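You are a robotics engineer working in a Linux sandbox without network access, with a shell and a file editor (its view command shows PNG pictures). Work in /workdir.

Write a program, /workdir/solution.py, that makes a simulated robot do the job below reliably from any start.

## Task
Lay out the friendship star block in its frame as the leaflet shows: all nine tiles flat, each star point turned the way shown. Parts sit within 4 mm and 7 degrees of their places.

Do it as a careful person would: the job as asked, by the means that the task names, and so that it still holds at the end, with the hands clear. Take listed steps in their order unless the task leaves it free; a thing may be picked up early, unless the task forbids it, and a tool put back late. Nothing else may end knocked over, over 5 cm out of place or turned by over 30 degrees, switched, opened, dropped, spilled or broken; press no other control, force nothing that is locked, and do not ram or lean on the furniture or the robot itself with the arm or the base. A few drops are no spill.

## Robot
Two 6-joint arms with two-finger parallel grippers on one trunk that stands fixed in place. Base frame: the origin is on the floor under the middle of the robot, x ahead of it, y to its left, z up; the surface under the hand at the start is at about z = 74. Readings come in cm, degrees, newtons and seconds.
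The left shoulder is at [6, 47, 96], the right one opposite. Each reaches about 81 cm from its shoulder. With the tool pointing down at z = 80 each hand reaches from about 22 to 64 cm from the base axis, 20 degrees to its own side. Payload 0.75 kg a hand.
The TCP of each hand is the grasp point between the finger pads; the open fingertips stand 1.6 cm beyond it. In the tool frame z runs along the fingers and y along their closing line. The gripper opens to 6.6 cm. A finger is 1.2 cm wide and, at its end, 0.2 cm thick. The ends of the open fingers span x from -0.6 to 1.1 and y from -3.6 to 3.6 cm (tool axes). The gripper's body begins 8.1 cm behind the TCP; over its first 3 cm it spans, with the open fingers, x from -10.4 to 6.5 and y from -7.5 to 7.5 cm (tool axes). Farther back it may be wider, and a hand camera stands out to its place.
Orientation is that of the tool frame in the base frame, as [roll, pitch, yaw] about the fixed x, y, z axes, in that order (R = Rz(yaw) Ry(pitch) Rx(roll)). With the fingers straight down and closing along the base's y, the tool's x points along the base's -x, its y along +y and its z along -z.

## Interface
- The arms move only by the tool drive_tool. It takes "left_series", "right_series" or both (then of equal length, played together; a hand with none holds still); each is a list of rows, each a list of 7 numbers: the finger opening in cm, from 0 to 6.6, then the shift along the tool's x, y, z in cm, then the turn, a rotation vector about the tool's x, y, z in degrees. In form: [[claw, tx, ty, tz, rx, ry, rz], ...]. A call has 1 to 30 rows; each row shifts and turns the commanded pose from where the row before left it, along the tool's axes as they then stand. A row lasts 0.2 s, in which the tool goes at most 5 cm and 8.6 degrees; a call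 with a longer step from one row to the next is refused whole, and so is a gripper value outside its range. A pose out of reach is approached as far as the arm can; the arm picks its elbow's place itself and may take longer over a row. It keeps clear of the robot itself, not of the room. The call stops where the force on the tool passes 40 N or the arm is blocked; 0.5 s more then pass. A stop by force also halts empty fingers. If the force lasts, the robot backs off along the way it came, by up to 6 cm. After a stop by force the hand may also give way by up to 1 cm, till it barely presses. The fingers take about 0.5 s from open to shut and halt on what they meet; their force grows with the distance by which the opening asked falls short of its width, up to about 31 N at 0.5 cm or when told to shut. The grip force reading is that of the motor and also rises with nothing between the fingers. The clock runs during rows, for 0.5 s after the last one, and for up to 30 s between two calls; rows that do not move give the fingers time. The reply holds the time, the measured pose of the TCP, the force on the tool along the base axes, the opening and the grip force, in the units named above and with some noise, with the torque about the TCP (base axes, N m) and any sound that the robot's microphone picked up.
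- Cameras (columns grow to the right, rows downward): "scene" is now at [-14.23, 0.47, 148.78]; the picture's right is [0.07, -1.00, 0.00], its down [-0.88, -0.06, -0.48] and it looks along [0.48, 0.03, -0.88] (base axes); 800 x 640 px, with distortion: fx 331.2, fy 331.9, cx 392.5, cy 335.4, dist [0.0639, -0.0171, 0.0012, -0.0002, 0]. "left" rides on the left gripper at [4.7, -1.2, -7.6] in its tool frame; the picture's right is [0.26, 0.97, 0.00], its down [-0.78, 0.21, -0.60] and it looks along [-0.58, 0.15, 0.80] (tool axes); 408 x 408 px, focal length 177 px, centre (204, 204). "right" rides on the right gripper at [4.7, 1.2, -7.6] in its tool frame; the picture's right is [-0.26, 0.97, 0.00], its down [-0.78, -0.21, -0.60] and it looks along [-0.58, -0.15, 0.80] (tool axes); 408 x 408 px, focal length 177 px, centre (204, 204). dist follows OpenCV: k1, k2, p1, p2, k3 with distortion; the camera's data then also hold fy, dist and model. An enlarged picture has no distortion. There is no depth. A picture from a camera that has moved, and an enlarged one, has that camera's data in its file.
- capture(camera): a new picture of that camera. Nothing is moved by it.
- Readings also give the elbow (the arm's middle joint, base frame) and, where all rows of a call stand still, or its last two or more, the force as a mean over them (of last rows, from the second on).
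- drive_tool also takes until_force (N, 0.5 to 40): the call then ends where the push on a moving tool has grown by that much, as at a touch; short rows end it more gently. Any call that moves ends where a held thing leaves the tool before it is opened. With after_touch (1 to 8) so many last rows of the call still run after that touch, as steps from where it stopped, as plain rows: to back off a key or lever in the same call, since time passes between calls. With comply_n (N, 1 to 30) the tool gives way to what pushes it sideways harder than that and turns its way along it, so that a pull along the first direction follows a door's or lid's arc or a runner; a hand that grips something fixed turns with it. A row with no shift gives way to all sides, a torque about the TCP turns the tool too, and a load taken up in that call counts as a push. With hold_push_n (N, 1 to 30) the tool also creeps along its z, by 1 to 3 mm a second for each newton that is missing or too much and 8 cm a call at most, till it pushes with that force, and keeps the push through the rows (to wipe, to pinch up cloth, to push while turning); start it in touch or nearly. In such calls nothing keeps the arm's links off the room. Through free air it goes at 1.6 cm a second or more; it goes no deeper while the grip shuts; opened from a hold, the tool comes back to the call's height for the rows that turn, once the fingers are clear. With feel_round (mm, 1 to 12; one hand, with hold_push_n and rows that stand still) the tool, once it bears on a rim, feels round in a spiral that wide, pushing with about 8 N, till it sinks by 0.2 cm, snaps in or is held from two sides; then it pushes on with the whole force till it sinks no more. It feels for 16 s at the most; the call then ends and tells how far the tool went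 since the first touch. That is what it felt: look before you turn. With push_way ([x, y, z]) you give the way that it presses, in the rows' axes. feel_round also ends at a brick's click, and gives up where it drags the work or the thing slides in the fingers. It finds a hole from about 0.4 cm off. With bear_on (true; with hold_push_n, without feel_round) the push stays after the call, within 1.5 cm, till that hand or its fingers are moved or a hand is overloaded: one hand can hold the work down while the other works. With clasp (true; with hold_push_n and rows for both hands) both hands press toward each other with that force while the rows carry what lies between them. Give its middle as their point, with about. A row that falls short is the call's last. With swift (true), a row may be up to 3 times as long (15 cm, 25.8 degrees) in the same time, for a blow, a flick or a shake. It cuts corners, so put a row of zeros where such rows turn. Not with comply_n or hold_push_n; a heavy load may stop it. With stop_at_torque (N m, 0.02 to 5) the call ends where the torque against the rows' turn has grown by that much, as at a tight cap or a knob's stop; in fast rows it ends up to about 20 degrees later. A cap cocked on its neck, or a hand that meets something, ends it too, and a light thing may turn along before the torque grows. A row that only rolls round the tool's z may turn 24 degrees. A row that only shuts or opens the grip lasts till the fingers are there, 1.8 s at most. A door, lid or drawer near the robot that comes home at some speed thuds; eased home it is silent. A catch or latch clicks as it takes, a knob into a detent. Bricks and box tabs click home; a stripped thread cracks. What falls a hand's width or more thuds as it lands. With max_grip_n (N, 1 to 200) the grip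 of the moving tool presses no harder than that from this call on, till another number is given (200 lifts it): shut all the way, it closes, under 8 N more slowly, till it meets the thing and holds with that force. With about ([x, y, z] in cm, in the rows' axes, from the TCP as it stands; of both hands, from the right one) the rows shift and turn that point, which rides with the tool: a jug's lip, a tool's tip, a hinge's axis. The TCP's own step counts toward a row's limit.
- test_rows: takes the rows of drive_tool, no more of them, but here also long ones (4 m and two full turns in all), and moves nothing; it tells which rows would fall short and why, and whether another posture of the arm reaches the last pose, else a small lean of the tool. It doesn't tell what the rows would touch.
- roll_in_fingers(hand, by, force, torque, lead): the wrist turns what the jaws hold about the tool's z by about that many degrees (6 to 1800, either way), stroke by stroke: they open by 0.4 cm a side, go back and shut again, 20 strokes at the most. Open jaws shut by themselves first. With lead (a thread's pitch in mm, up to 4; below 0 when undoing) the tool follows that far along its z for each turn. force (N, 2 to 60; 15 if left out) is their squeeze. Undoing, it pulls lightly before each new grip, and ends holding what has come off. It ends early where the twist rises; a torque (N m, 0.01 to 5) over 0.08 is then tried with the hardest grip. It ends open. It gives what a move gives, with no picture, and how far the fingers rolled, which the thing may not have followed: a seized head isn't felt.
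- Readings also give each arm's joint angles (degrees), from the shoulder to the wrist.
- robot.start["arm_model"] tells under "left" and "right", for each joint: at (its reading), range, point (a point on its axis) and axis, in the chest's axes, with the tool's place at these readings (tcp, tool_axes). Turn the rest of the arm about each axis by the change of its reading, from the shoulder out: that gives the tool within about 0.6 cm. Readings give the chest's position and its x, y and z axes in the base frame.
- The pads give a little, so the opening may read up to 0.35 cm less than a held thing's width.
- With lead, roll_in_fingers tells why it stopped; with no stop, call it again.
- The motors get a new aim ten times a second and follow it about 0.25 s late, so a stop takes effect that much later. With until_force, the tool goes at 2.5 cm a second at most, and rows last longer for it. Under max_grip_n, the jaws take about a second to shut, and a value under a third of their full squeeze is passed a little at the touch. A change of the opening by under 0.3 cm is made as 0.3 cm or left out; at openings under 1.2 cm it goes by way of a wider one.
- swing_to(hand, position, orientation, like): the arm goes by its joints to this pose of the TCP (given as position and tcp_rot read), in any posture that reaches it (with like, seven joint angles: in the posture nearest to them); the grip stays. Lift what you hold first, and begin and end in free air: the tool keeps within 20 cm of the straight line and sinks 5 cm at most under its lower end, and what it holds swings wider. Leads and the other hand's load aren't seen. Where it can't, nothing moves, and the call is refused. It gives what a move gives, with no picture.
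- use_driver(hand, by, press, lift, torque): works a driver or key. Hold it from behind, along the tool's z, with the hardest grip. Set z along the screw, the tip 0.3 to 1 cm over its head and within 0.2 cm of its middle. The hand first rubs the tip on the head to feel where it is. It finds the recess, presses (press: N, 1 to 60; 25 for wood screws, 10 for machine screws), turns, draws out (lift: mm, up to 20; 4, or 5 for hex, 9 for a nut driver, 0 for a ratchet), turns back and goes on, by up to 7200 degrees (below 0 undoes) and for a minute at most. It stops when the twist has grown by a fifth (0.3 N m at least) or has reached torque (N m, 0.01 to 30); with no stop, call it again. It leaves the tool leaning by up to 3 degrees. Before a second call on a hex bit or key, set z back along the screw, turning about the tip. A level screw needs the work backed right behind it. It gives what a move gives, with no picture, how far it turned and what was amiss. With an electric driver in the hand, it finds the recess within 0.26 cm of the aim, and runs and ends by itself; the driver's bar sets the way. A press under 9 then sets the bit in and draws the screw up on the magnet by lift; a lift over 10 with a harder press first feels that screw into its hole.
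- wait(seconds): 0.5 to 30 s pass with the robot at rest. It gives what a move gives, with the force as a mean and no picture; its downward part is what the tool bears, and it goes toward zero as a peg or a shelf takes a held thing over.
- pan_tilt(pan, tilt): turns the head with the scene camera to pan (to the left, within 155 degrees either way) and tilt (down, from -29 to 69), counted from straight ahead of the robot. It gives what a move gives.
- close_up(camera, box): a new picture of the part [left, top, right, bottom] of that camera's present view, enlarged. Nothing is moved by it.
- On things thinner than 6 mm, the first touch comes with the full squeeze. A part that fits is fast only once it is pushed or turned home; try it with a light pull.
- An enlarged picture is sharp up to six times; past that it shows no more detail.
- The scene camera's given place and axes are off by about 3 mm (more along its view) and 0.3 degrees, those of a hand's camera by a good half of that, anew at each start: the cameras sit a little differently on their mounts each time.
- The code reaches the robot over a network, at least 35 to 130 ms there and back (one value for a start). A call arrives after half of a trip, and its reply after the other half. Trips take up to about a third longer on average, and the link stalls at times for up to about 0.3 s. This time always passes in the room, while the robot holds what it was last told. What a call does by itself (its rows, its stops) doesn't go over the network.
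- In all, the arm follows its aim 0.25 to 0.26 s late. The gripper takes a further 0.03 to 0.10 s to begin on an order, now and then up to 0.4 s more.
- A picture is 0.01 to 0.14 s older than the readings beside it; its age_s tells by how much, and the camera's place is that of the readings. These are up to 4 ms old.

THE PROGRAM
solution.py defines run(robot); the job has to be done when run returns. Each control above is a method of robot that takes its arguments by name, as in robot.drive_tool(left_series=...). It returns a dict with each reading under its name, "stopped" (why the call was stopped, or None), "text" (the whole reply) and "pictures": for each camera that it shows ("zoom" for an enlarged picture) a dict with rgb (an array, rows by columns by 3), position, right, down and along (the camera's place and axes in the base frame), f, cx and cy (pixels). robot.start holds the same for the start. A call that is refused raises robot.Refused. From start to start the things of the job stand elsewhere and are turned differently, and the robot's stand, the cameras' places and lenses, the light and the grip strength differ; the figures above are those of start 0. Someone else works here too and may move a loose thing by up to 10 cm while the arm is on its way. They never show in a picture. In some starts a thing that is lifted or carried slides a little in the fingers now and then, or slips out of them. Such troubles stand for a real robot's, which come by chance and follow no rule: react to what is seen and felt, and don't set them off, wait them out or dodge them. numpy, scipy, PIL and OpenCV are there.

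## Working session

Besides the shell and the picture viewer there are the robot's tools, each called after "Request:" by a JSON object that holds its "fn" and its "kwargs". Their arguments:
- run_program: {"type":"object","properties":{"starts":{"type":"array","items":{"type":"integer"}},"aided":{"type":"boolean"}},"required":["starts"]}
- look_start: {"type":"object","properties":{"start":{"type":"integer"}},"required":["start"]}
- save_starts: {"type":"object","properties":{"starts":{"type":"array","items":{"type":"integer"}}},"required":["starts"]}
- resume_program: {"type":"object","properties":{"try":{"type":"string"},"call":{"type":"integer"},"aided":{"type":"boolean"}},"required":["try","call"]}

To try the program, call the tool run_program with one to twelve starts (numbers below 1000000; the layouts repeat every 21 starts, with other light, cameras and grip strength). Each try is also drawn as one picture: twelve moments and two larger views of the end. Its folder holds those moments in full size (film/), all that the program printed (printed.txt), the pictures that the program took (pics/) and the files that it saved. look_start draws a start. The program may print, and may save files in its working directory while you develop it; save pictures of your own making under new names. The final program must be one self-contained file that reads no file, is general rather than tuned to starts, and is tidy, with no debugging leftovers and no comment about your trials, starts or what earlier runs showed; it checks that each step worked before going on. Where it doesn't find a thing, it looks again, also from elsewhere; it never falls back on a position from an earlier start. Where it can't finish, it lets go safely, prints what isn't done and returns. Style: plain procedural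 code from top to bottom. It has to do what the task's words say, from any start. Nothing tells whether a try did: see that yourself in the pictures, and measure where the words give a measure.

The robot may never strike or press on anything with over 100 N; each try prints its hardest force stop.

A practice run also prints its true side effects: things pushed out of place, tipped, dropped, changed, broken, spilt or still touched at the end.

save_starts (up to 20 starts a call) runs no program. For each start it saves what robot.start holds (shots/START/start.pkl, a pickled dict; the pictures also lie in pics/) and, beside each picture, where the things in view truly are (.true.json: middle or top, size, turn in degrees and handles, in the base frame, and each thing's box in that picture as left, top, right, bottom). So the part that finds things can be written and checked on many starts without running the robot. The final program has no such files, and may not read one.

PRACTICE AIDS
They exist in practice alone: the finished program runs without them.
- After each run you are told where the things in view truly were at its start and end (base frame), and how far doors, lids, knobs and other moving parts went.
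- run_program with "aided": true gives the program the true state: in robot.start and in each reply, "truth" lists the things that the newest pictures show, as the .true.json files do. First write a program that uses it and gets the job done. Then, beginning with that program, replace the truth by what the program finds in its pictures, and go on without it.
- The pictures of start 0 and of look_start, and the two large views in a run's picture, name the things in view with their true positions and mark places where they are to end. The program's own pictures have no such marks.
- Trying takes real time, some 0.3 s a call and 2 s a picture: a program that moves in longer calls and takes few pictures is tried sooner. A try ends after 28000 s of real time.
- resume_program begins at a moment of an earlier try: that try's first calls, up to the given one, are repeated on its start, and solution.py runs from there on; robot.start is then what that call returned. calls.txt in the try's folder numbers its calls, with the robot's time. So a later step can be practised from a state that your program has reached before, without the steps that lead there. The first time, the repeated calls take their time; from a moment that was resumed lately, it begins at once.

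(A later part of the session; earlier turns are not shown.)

View /workdir/v.png

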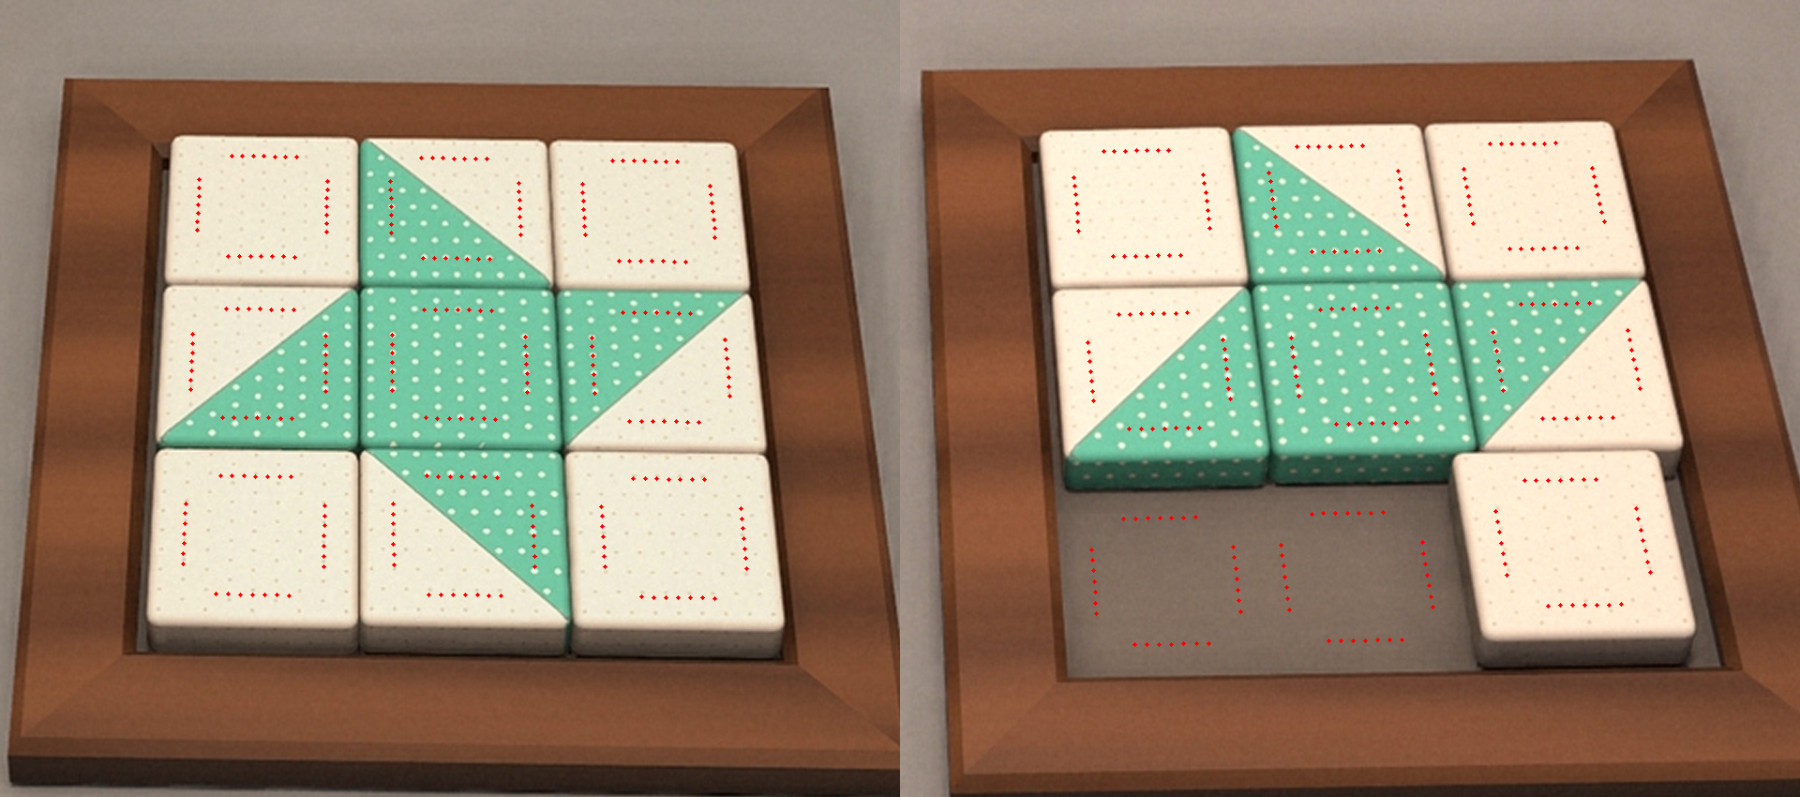

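```bash
cd /workdir && cat build.sh && cat dev/p1_arm.py && cat dev/x_head.py
```

```text
cd /workdir && cat dev/p1_arm.py dev/x_head.py dev/p2_see.py dev/p3_job.py > solution.py && cp solution.py dev/lib.py && python -c "import solution" && python -m pyflakes solution.py 2>/dev/null | head
"""Lay out the friendship star block in its frame. Units are cm and degrees, in the robot's base frame."""
import cv2
import numpy as np
from scipy.linalg import block_diag
from scipy.ndimage import gaussian_filter1d, map_coordinates, maximum_filter1d

TABLE = 74.0                    # height of the table top
TILE, THICK = 5.08, 1.6         # side and thickness of a tile
FLOOR = 0.8                     # height of the frame's floor over the table
OUTER, INNER = 10.6, 7.78       # half the frame's outer and inner side
RIM = 1.6                       # height of the frame's rim over the table
CHAMFER = .27                   # width of the rim's bevels
ROUND = .25                     # radius of a tile's rounded edges
TIP = 1.6                       # the fingertips stand this far beyond the TCP
OPEN = 6.6
JOINTS = [0, 1, 3, 4, 5, 6]     # the readings that belong to real joints
SAG = np.array([0, -1.2, -.5, 0, .05, -.1])         # a joint's command less its reading, from the arm's weight ...
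DRAG = np.array([.28, .78, .5, .2, .15, .35])       # ... and from friction, along its motion
BIAS = np.array([.45, .6, .6, 2.5, 2.5, 2.5])       # how far a joint's reading may be from the truth
FADE = 8
TRUST = dict(rim=.4, shaded=.15, lit=1, dark=1)     # the weight of an edge point, by kind of edge
PACKED = INNER - TILE / 2       # how far from the frame's middle a tile lies that touches the rim
REACH = 58                      # how far from its shoulder an arm works with the fingers straight down
CARRY = TABLE + 5.6             # height of a carried tile's top
DEPTH = .6                      # how far the fingertips go down the sides of a tile that is to be laid
FINGERS = np.array([[x, y, 0] for x in (-.7, .7) for y in (-3.7, -3, 3, 3.7)])      # where open fingers need room
# Grips as cost, lean of the tool, setback from the middle, skew and cant, each reaching farther than the last.
STYLES = [(0, 0, 0, 0, 0), (.6, 10, 0, 0, 0), (1.2, 20, .5, 0, 0), (1.8, 30, .8, 0, 0), (2.4, 36, 1, 4, 0),
          (3, 42, 1.2, 8, 0), (4, 44, 1.3, 12, 4), (5, 46, 1.5, 13, 7)]
HEAD_ANGLES = [(0, 48), (-8, 44), (8, 52), (0, 40)]
LOOK_FROM = np.array([[0, 0, 0], [-2, 1.5, 2], [-2, -2, 4], [0, 0, 1.5]])           # shifts for a second look
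UP = np.array([0, 0, 1.])
TRIALS = np.vstack([np.zeros(12), np.random.default_rng(0).normal(size=(5000, 12))])   # steps that a fit tries


class Trouble(Exception):
    """A step did not work: let go, look at the table again and plan anew."""


# ---------------------------------------------------------------- geometry

def turn(vector):
    return cv2.Rodrigues(np.radians(np.array(vector, float)))[0]


def turn_vector(R):
    return np.degrees(cv2.Rodrigues(R)[0].ravel())


def spin(yaw):
    return turn([0, 0, yaw])


def yaw_of(R):
    return np.degrees(np.arctan2(R[1, 0] - R[0, 1], R[0, 0] + R[1, 1]))


def wrap(angle, period=360):
    return (angle + period / 2) % period - period / 2


def norm(v):
    return np.linalg.norm(v, axis=-1)


def tilt_of(R):
    return np.degrees(np.arccos(min(R[2, 2], 1)))


def at_height(p, z):
    return np.array([p[0], p[1], z])


def compose(a, b):
    """A pose is a position and a rotation matrix. This gives b, told in a's axes, in the base frame."""
    return a[0] + a[1] @ b[0], a[1] @ b[1]


def local(pose, points):
    return (points - pose[0]) @ pose[1]


def relative(a, b):
    return local(a, b[0]), a[1].T @ b[1]


def from_middle(pose, points):
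    """How far points are from the middle of a square thing, along the farther of its two axes."""
    return abs(local(pose, points))[..., :2].max(-1)


# ---------------------------------------------------------------- the arms

def make_arm(start, hand):
    """The arm's model and state: q read joints, cmd commanded joints, bias true less read joints."""
    model = start['arm_model'][hand]
    chest, axes = np.array(start['chest position']), np.array(start['chest axes']).T
    joint_axes = np.array(model['axis'], float)[JOINTS] @ axes.T
    points = np.array(model['point'])[JOINTS] @ axes.T + chest
    arm = dict(hand=hand, side=1 if hand == 'left' else -1, at=np.array(model['at'])[JOINTS], points=points,
               axes=joint_axes / norm(joint_axes)[:, None], shoulder=points[0, :2], tcp=axes @ model['tcp'] + chest,
               tool=turn(turn_vector(axes @ np.array(model['tool_axes']).T @ turn([90, 0, 0]))) @ turn([-90, 0, 0]),
               bias=np.zeros(6), cov=np.diag(BIAS) ** 2, trim=0, opening=OPEN, held=None)
    note(arm, start)
    arm.update(seen_at=arm['q'], calibrated=calibrate(arm, start['pictures'][hand]))
    return arm


def forward(arm, q):
    """Position, orientation and Jacobian (per degree) of the TCP."""
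    R, t, axes, points = np.eye(3), np.zeros(3), [], []
    for axis, point, angle in zip(arm['axes'], arm['points'], q - arm['at']):
        axes.append(R @ axis)
        points.append(R @ point + t)
        R = R @ turn(axis * angle)
        t = points[-1] - R @ point
    p = R @ arm['tcp'] + t
    return p, R @ arm['tool'], np.vstack([np.radians(np.cross(axes, p - points)).T, np.transpose(axes)])


def inverse(arm, p, R, q):
    for _ in range(40):
        p0, R0, J = forward(arm, q)
        error = np.r_[p - p0, turn_vector(R @ R0.T)]
        step = np.linalg.solve(J.T @ J + 1e-4 * np.eye(6), J.T @ error)
        q = q + step / max(1, abs(step).max() / 15)
        if abs(step).max() < 1e-3:
            break
    return q


def note(arm, reply):
    """Take over the readings; the position is read more finely than the joints, so it refines them."""
    q = np.array(reply[arm['hand'] + '_joint angles'])[JOINTS]
    p, _, J = forward(arm, q)
    J = J[:3]
    arm['q'] = q + np.linalg.solve(J.T @ J + .03 * np.eye(6), J.T @ (reply[arm['hand'] + '_position'] - p))
    arm['width'] = reply[arm['hand'] + '_grip_width']


def tool(arm):
    """Where the fingertips' middle truly is, and the tool's orientation."""
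    p, R, _ = forward(arm, arm['q'] + arm['bias'])
    return p + TIP * R[:, 2], R


def bearing(arm, p):
    return np.degrees(np.arctan2(p[1] - arm['shoulder'][1], p[0] - arm['shoulder'][0]))


def reach(arm, p):
    return norm(np.asarray(p)[..., :2] - arm['shoulder'])


def down(yaw):
    """The tool pointing down; at yaw 0 it closes along y and its camera looks ahead."""
    return spin(yaw) @ np.diag([-1., 1, -1])


def joints_for(arm, tip, R):
    """Joint readings, elbow up and wrist unflipped, at which the fingertips are truly at this pose."""
    heading = bearing(arm, tip)
    roll = wrap(heading - yaw_of(R @ down(0)))
    seed = np.array([-arm['side'] * heading, 40, 50, 0, 70, -arm['side'] * roll])
    return inverse(arm, tip - TIP * R[:, 2], R, seed) - arm['bias']


def drive(robot, arm, commands, opening):
    """Send joint commands as rows. After a stop the command is unknown, so it is set anew above the place."""
    rows, last = [], arm['cmd']
    p, R, _ = forward(arm, last)
    for command in commands:
        p1, R1, _ = forward(arm, command)
        parts = int(max(norm(p1 - p) / 4.5, norm(turn_vector(R.T @ R1)) / 8)) + 1
        for k in range(1, parts + 1):
            p1, R1, _ = forward(arm, last + (command - last) * k / parts)
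            rows.append([float(v) for v in (opening, *R.T @ (p1 - p), *turn_vector(R.T @ R1))])
            p, R = p1, R1
        last = command
    arm['cmd'], arm['opening'] = last, opening
    for k in range(0, len(rows), 30):
        reply = robot.drive_tool(**{arm['hand'] + '_series': rows[k:k + 30]})
        note(arm, reply)
        if reply['stopped']:
            opening = opening if arm['held'] is not None else min(arm['width'] + 1, OPEN)
            lift = tool(arm)[1].T @ UP * 1.5
            rows = [[float(opening), 0, 0, 0, 0, 0, 0]] * 3 + [[float(opening), *lift.tolist(), 0, 0, 0]] * 4
            note(arm, robot.drive_tool(**{arm['hand'] + '_series': rows}))
            swing(robot, arm, *tool(arm))
            raise Trouble('a move was stopped: %s' % reply['stopped'])


def swing(robot, arm, tip, R):
    """Go through free air by the joints; this also makes the commanded pose known."""
    q = joints_for(arm, tip, R)
    p, R, _ = forward(arm, q)
    angles = np.degrees([np.arctan2(R[2, 1], R[2, 2]), -np.arcsin(R[2, 0]), np.arctan2(R[1, 0], R[0, 0])])
    note(arm, robot.swing_to(hand=arm['hand'], position=p.tolist(), orientation=angles.tolist(),
                             like=np.insert(q, 2, 0).tolist()))
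    arm['cmd'] = q


def move(robot, arm, poses, step=4, opening=None):
    """Take the fingertips along straight lines through the poses, leading each joint by its sag and friction."""
    def load(tip):
        return np.array([1, .2 + reach(arm, tip) / 60, 1, 1, 1, 1])

    q, tip0, commands = arm['q'], tool(arm)[0], []
    lead = np.clip(((arm['cmd'] - q) / load(tip0) - SAG) / DRAG, -1, 1)
    for tip, R in poses:
        tip = tip + arm['trim'] * UP
        q0, q1 = q, joints_for(arm, tip, R)
        parts = int(max(norm(tip - tip0) / step, abs(q1[5] - q0[5] - q1[0] + q0[0]) / 7)) + 1
        for k in np.arange(1, parts + 1) / parts:
            guess = q0 + (q1 - q0) * k + arm['bias']
            Rk = forward(arm, guess)[1]
            qk = inverse(arm, tip0 + (tip - tip0) * k - TIP * Rk[:, 2], Rk, guess) - arm['bias']
            lead = np.clip(lead + (qk - q) / .15, -1, 1)
            commands.append(qk + load(tip0 + (tip - tip0) * k) * (SAG + DRAG * lead))
            q = qk
        tip0 = tip
    q0 = arm['q']
    drive(robot, arm, commands, arm['opening'] if opening is None else opening)
    LOG.append(('move', arm['hand'], q0, q, lead, arm['cmd'], arm['q'], step))  # DEV


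def grip(robot, arm, opening):
    drive(robot, arm, [arm['cmd']] * 3, opening)


def park(robot, arm):
    """Put the hand beside the table, out of the scene camera's and the other arm's way."""
    tip, R = tool(arm)
    home = np.array([30, 55 * arm['side'], TABLE + 24])
    if norm(tip - home) > 5:
        inward = arm['shoulder'] + (tip[:2] - arm['shoulder']) * min(1, 52 / reach(arm, tip))
        move(robot, arm, [(at_height(inward, max(tip[2], TABLE + 12)), R), (home, down(0))], opening=OPEN)
import pickle, builtins, io  # DEV
LOG = []  # DEV
OUT = io.StringIO()  # DEV
np.set_printoptions(precision=2, suppress=True, linewidth=200)  # DEV
def print(*a):  # DEV
    builtins.print(*a, file=OUT)  # DEV
    if str(a[0])[:3] in ('Tro', 'The', 'END', 'Not'): builtins.print(*a)  # DEV
def dev_survey(robot, job):  # DEV
    f = job['frame']  # DEV
    print('survey', job['shift'][:2], f[0][:2], '%.1f' % yaw_of(f[1]), len(job['tiles']), ' | '.join('%s %s %.2f %.2f y%.1f t%.1f%s' % (str(t['kind'])[:2], t['rest'][0], *local(f, t['pose'][0])[:2], wrap(yaw_of(f[1].T @ t['pose'][1]), 90), t['dbg'][2], ' s%.2f %.2f' % (t['dbg'][0], t['dbg'][1].min()) if t['dbg'][0] < .93 or t['dbg'][1].min() < .7 else '') for t in sorted(job['tiles'], key=lambda t: (-round(local(f, t['pose'][0])[0] / 5), local(f, t['pose'][0])[1])) if t['rest'] != 'table'))  # DEV
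    open('log.txt', 'w').write(OUT.getvalue())  # DEV
def dev_end(robot, job):  # DEV
    print('END laid', job['laid'])  # DEV
    open('log.txt', 'w').write(OUT.getvalue())  # DEV
    for e in LOG:  # DEV
        for p in e:  # DEV
            if isinstance(p, dict) and 'rgb' in p and p['rgb'].ndim == 3: p['rgb'] = cv2.imencode('.jpg', p['rgb'], [1, 97, cv2.IMWRITE_JPEG_SAMPLING_FACTOR, cv2.IMWRITE_JPEG_SAMPLING_FACTOR_444])[1]  # DEV
    pickle.dump(LOG, open('log.pkl', 'wb'))  # DEV
```

```bash
cd /workdir && cat dev/p2_see.py
```

```text
# ---------------------------------------------------------------- pictures

def make_view(picture):
    """A picture with its camera, which has six unknowns, and with maps that fall at the edges of things."""
    red, green, blue = cv2.split(cv2.GaussianBlur(picture['rgb'].astype(np.float32), (0, 0), .7) + 10)
    left, _, right = np.linalg.svd(np.array([picture['right'], picture['down'], picture['along']]).T)
    c, R = np.array(picture['position'], float), left @ right
    return dict(f=picture['f'], middle=np.array([picture['cx'], picture['cy']]) - .5, seen=np.ones_like(red),
                camera=lambda x: (c + R @ x[:3], R), cov=np.diag([.1, .1, 1.2, 1, 1, 1]) ** 2,
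                rgb=picture['rgb'],  # DEV
                level=green, green=np.log(green / red), wood=[red / np.sqrt(green * blue)], dark=[-blue], rim=[-blue],
                lit=[green + np.maximum(green - red, 0) / 2], shaded=[green, -.7 * green, green - red])


def project(view, camera, points):
    d = (points - camera[0]) @ camera[1]
    return view['middle'] + view['f'] * d[..., :2] / np.maximum(d[..., 2:], 1e-3)


def sample(image, pixels, outside='nearest'):
    return map_coordinates(image, [pixels[..., 1], pixels[..., 0]], order=1, mode=outside)


def moved(pose, x):
    return pose[0] + x[:3], turn(x[3:6]) @ pose[1]


def square(half, z):
    """The four sides of a level square, anticlockwise, as pairs of end points; half and z may differ by side."""
    return np.array([np.array([[h, -.85 * h, height], [h, .85 * h, height]]) @ spin(90 * k).T
                     for k, (h, height) in enumerate(np.broadcast(half, z * np.ones(4)))])


def top_edges(eye):
    """The middle of the rounded border of a tile's top; a tile's origin is the middle of its top."""
    return square(TILE / 2 - .3 * ROUND, -.3 * ROUND)


def tile_edges(eye):
    """A tile's edges from near by: round its top, and along the foot of the sides that show."""
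    slant = np.arctan2(TILE / 2 - np.array([eye[0], eye[1], -eye[0], -eye[1]]), eye[2])
    top = np.where(slant > 0, slant, .6)
    foot = square(TILE / 2 - ROUND * (1 - np.cos(slant)), ROUND * (1 + np.sin(slant)) - THICK)
    return np.vstack([square(TILE / 2 - ROUND * (1 - np.cos(top)), ROUND * (np.sin(top) - 1)), foot[slant < -.16]])


def rim_edges(eye):
    """The outer, then the inner outline of the frame's chamfered rim; the frame's origin is on the table."""
    across = np.array([[eye[0]], [eye[1]], [-eye[0]], [-eye[1]]])
    outer = np.array([[OUTER, 0], [OUTER, RIM - CHAMFER], [OUTER - CHAMFER, RIM]])
    inner = np.array([[INNER, FLOOR], [INNER, RIM - CHAMFER], [INNER + CHAMFER, RIM]])
    outer = outer[np.argmax((outer[:, 0] - across) / (eye[2] - outer[:, 1]), 1)]
    inner = inner[np.argmin((inner[:, 0] - across) / (eye[2] - inner[:, 1]), 1)]
    return np.vstack([square(*outer.T), square(*inner.T)[:, ::-1]])


def finger_edges(width, back):
    """The outline of the two fingers in the tool frame, from their tips to so far back."""
    tips, slopes = np.array([[.82, .19, 1.45], [.075, -.124, 1.45]]), np.array([[.154, .639, -1], [-.359, .096, -1]])
    outer, inner = np.stack([tips + .3 * slopes, tips + back * slopes], 1) + [0, width / 2, 0]
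    return np.array([outer[::-1], inner, outer * [1, -1, 1], inner[::-1] * [1, -1, 1]])


def find_squares(view, feature, middle, extent, half, yaws, count=1):
    """The best matching level squares that stand out in a map, as (score, pose), by their four edges."""
    cell = .12 if half < 5 else .3
    xs, ys = (np.arange(-e - 1.5 * half, e + 1.5 * half, cell) for e in extent)
    grid = np.stack(np.broadcast_arrays(xs[:, None], ys, 0), -1) + middle
    pixels = project(view, view['camera'](np.zeros(6)), grid)
    gx, gy = np.gradient(cv2.GaussianBlur(np.log(sample(view[feature][0], pixels)), (0, 0), 1.2))
    seen = cv2.erode(sample(view['seen'], pixels, 'constant'), np.ones((3, 3)))
    size = int(1.5 * half / cell)
    kx, ky = np.mgrid[-size:size + 1, -size:size + 1] * cell
    best, best_yaw = np.zeros_like(gx), np.zeros_like(gx)
    for yaw in yaws:
        score = 0
        for k in range(4):
            nx, ny = (float(v) for v in spin(yaw + 90 * k)[:2, 0])
            edge = np.tanh(np.maximum(-gx * nx - gy * ny - abs(gx * ny - gy * nx), 0) / .02)
            line = np.maximum(1 - abs(kx * nx + ky * ny - half) / cell, 0) * (abs(kx * ny - ky * nx) < .85 * half)
            score += cv2.filter2D(edge * seen + .3 * (1 - seen), -1, line / line.sum() / 4)
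        best_yaw[score > best] = yaw
        best = np.maximum(best, score)
    best *= (abs(xs[:, None]) <= extent[0]) & (abs(ys) <= extent[1])
    found = []
    while len(found) < count and best.max() > .25:
        i = np.unravel_index(best.argmax(), best.shape)
        found.append((best[i], (grid[i], spin(best_yaw[i]))))
        best[norm(grid - grid[i]) < 1.3 * half] = 0
    return found


def scan_edges(view, feature, edges, eye, x, radius):
    """How steeply a map falls across a model's edges, within a radius of where they are expected.

    Returns the offsets in pixels, the fall and the visibility by edge point and offset, how x shifts the points, and the number of edges."""
    camera = eye(x)
    starts, ends = edges(camera[0]).transpose(1, 0, 2)
    count = int(np.clip(3 * norm(ends - starts).max(), 18, 50))
    points = np.linspace(starts, ends, count, axis=1).reshape(-1, 3)
    pixels = project(view, camera, points)
    along = project(view, camera, points + .001 * np.repeat(ends - starts, count, 0)) - pixels
    along /= norm(along)[:, None] + 1e-12
    across = along[:, ::-1] * [-1, 1]
    offsets = np.arange(-radius - 1, radius + 1.1, .5)
    scan = pixels[:, None] + offsets[:, None] * across[:, None]
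    profiles = np.mean([[sample(m, scan + k * along[:, None]) for m in view[feature]] for k in (-1.5, 0, 1.5)], 0)
    seen = sample(view['seen'], scan, 'constant') > .99
    level = sample(view['level'], scan)[:, abs(offsets) < 4].mean(1, keepdims=True)
    fall = np.max(-np.gradient(profiles, .5, axis=2), 0) * seen / level
    if feature == 'rim':
        inside, outside = (sample(view['wood'][0], scan + k * across[:, None]) for k in (-4, 3))
        fall *= np.clip(np.log(inside / outside) / .1 - .3, 0, 1)
    J = np.array([((project(view, eye(x + d), points) - pixels) * across).sum(1) for d in 1e-3 * np.eye(12)]).T * 1e3
    view['dbg'] = 0, 0, pixels  # DEV
    return offsets, fall, seen, J * seen.any(1)[:, None], len(starts)


def fit(view, feature, edges, pose, spread, slide=np.zeros(3)):
    """Fit a thing's pose (within its spread and along a slide) and the camera's six unknowns to a picture's edges.

    Returns the pose, the camera's unknowns, their covariance and the share of each edge that was matched."""
    def eye(x):
        (c, Rc), (p, R) = view['camera'](x[6:]), moved(pose, x)
        return R.T @ (c - p), R.T @ Rc

    cov = block_diag(np.diag(spread) ** 2, view['cov'])
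    cov[:3, :3] += np.outer(slide, slide)
    prior, root = np.linalg.inv(cov), np.linalg.cholesky(cov)
    x = np.zeros(12)
    for scale, radius, blur in (1.3, 45, 5), (.4, 20, 2), (.13, 8, 1):
        offsets, fall, _, J, _ = scan_edges(view, feature, edges, eye, x, radius)
        response = gaussian_filter1d(maximum_filter1d(np.tanh(np.maximum(fall, 0) / .05), 2 * blur + 1), blur)
        steps = scale * TRIALS @ root.T
        columns = np.clip((steps @ J.T - offsets[0]) * 2 + .5, 0, len(offsets) - 1).astype(int)
        score = response[np.arange(len(J)), columns].mean(1) - .002 * ((x + steps) @ prior * (x + steps)).sum(1)
        x = x + steps[score.argmax()]
    for radius in 5, 3, 2, 2:
        offsets, fall, seen, J, sides = scan_edges(view, feature, edges, eye, x, radius)
        peak = (fall[:, 1:-1] >= np.maximum(fall[:, :-2], fall[:, 2:])) & seen[:, :-2] & seen[:, 2:]
        i = np.argmax(fall[:, 1:-1] * peak * np.exp(-(offsets[1:-1] / radius) ** 2), 1) + 1
        a, b, c = (fall[np.arange(len(i)), i + k] for k in (-1, 0, 1))
        hits = offsets[i] + .25 * np.clip((a - c) / np.minimum(a - 2 * b + c, -1e-9), -2, 2)
        good = peak[np.arange(len(i)), i - 1] & (b > .012)
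        x0 = x
        for _ in range(5):
            miss = J @ (x - x0) - hits
            weight = TRUST[feature] * good * np.tanh(b / .04) / (1 + (miss / (.4 * radius)) ** 2) ** 2
            information = prior + J.T @ (J * weight[:, None])
            x = x - np.linalg.solve(information, J.T @ (weight * miss) + prior @ x)
    matched = (good & (abs(miss) < 1)).reshape(sides, -1).sum(1)
    shares = matched / np.maximum(seen[:, len(offsets) // 2].reshape(sides, -1).sum(1), len(J) / sides / 3)
    view['matched'] = matched  # DEV
    view['miss'] = [np.median(m[g]) if g.any() else np.nan for m, g in zip(miss.reshape(sides, -1), good.reshape(sides, -1))]  # DEV
    return moved(pose, x), x[6:], np.linalg.inv(information)[6:, 6:], shares


def green_sides(view, pose):
    """Which of the four triangles of a tile's top, one at each side, are green."""
    points = np.linspace(*square(1.7, 0).transpose(1, 0, 2), 11, axis=1)[:, 2:-2] @ pose[1].T + pose[0]
    return np.median(sample(view['green'], project(view, view['camera'](np.zeros(6)), points)), 1) > .25


def name_tile(view, pose):
    """A tile's kind and pose; a star point's pose is turned so that its green corner lies at +x, +y."""
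    green = green_sides(view, pose)
    for k in range(4):
        if np.roll(green, -k).tolist() == [True, True, False, False]:
            return dict(kind='point', pose=(pose[0], pose[1] @ spin(90 * k)))
    return dict(kind={0: 'corner', 4: 'centre'}.get(green.sum()), pose=pose)


def zoom(robot, job, points):
    """An enlarged view of the scene camera that holds the points; its place is shifted to agree with the hands."""
    scene = job['scene']
    pixels = project(scene, scene['camera'](np.zeros(6)), np.array(points, float))
    size = np.array(scene['seen'].shape[::-1])
    half = size * min(max(np.ptp(pixels, axis=0) / size), 1) / 2
    middle = np.clip((pixels.max(0) + pixels.min(0)) / 2, half, size - half)
    box = np.r_[middle - half, middle + half].round().astype(int).tolist()
    picture = robot.close_up(camera='scene', box=box)['pictures']['zoom']
    LOG.append(('zoom', picture))  # DEV
    return make_view(dict(picture, position=picture['position'] + job['shift']))


def star_twist(view):
    """+1 if the points of the leaflet's star lean anticlockwise, -1 if clockwise, None if no star is seen."""
    mask = cv2.morphologyEx((view['green'] > .15).astype(np.uint8), cv2.MORPH_CLOSE, np.ones((3, 3)))
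    count, labels, stats, _ = cv2.connectedComponentsWithStats(mask)
    scores = {1: 0, -1: 0}
    for label in np.flatnonzero(stats[1:, cv2.CC_STAT_AREA] > 300) + 1:
        points = np.argwhere(labels == label)
        points = points - points.mean(0)
        x, y = .553 * np.linalg.solve(np.linalg.cholesky(np.cov(points.T)), points.T)
        area = len(points) * .553 ** 2 / np.sqrt(np.linalg.det(np.cov(points.T)))
        for twist in scores:
            for angle in np.radians(np.arange(0, 90, 2)):
                z = (x + 1j * twist * y) * np.exp(1j * angle)
                z = np.abs(z) * np.exp(1j * wrap(np.angle(z), np.pi / 2))
                both = area * np.mean((z.imag < .5) & (z.imag > z.real - 1))
                scores[twist] = max(scores[twist], both / (area + 3 - both))
    twist = max(scores, key=scores.get)
    print('star', scores)  # DEV
    return twist if scores[twist] > max(.75, scores[-twist] + .04) else None


def hide(view, camera, points):
    """Mark the part of a picture that a convex body covers."""
    hull = cv2.convexHull(project(view, camera, points.reshape(-1, 3)).round().astype(np.int32))
    cv2.fillConvexPoly(view['seen'], hull, 0)
    cv2.polylines(view['seen'], [hull], True, 0, 7)


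def hide_tile(view, camera, pose, half):
    corners = np.array([[x, y, z] for x in (-half, half) for y in (-half, half) for z in (0, -THICK)])
    hide(view, camera, corners @ pose[1].T + pose[0])


def calibrate(arm, picture):
    """Find from the fingers' outline how the hand camera truly sits on its mount. Tells whether that worked."""
    view = make_view(picture)
    (c, Rc), (p, R, _) = view['camera'](np.zeros(6)), forward(arm, arm['q'])
    arm['mount'] = R.T @ (c - p), R.T @ Rc
    view['camera'] = lambda x: arm['mount']
    pose, _, _, shares = fit(view, 'dark', lambda eye: finger_edges(arm['width'], 3), (np.zeros(3), np.eye(3)),
                             [.25, .2, .35, .2, .2, .2])
    if shares.min() > .6:
        arm['mount'] = arm['mount'][0] - pose[0], arm['mount'][1]
    print('calibrated', arm['hand'], arm['mount'][0], shares, np.array(view['miss']), arm['width'])  # DEV
    return shares.min() > .6


def hand_view(arm, picture):
    """A hand camera's picture without the fingers; the camera's unknowns are changes of the joints' bias."""
    def camera(x):
        p, R, _ = forward(arm, arm['q'] + arm['bias'] + x)
        return p + R @ arm['mount'][0], R @ arm['mount'][1]

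    if not arm['calibrated'] and arm['opening'] == OPEN:
        arm['calibrated'] = calibrate(arm, picture)
    cov = arm['cov'] + np.diag([.1, .1, .1, .15, .15, .15] + .004 * abs(arm['q'] - arm['seen_at'])) ** 2
    fading = cov @ np.linalg.inv(cov + FADE * np.diag(BIAS) ** 2)
    arm.update(bias=arm['bias'] - fading @ arm['bias'], cov=cov - fading @ cov, seen_at=arm['q'])
    view = dict(make_view(picture), camera=camera, cov=arm['cov'])
    for finger in finger_edges(arm['width'], 6.5).reshape(2, 4, 3):
        hide(view, arm['mount'], np.vstack([finger, finger + [0, 0, .3]]))
    return view
```

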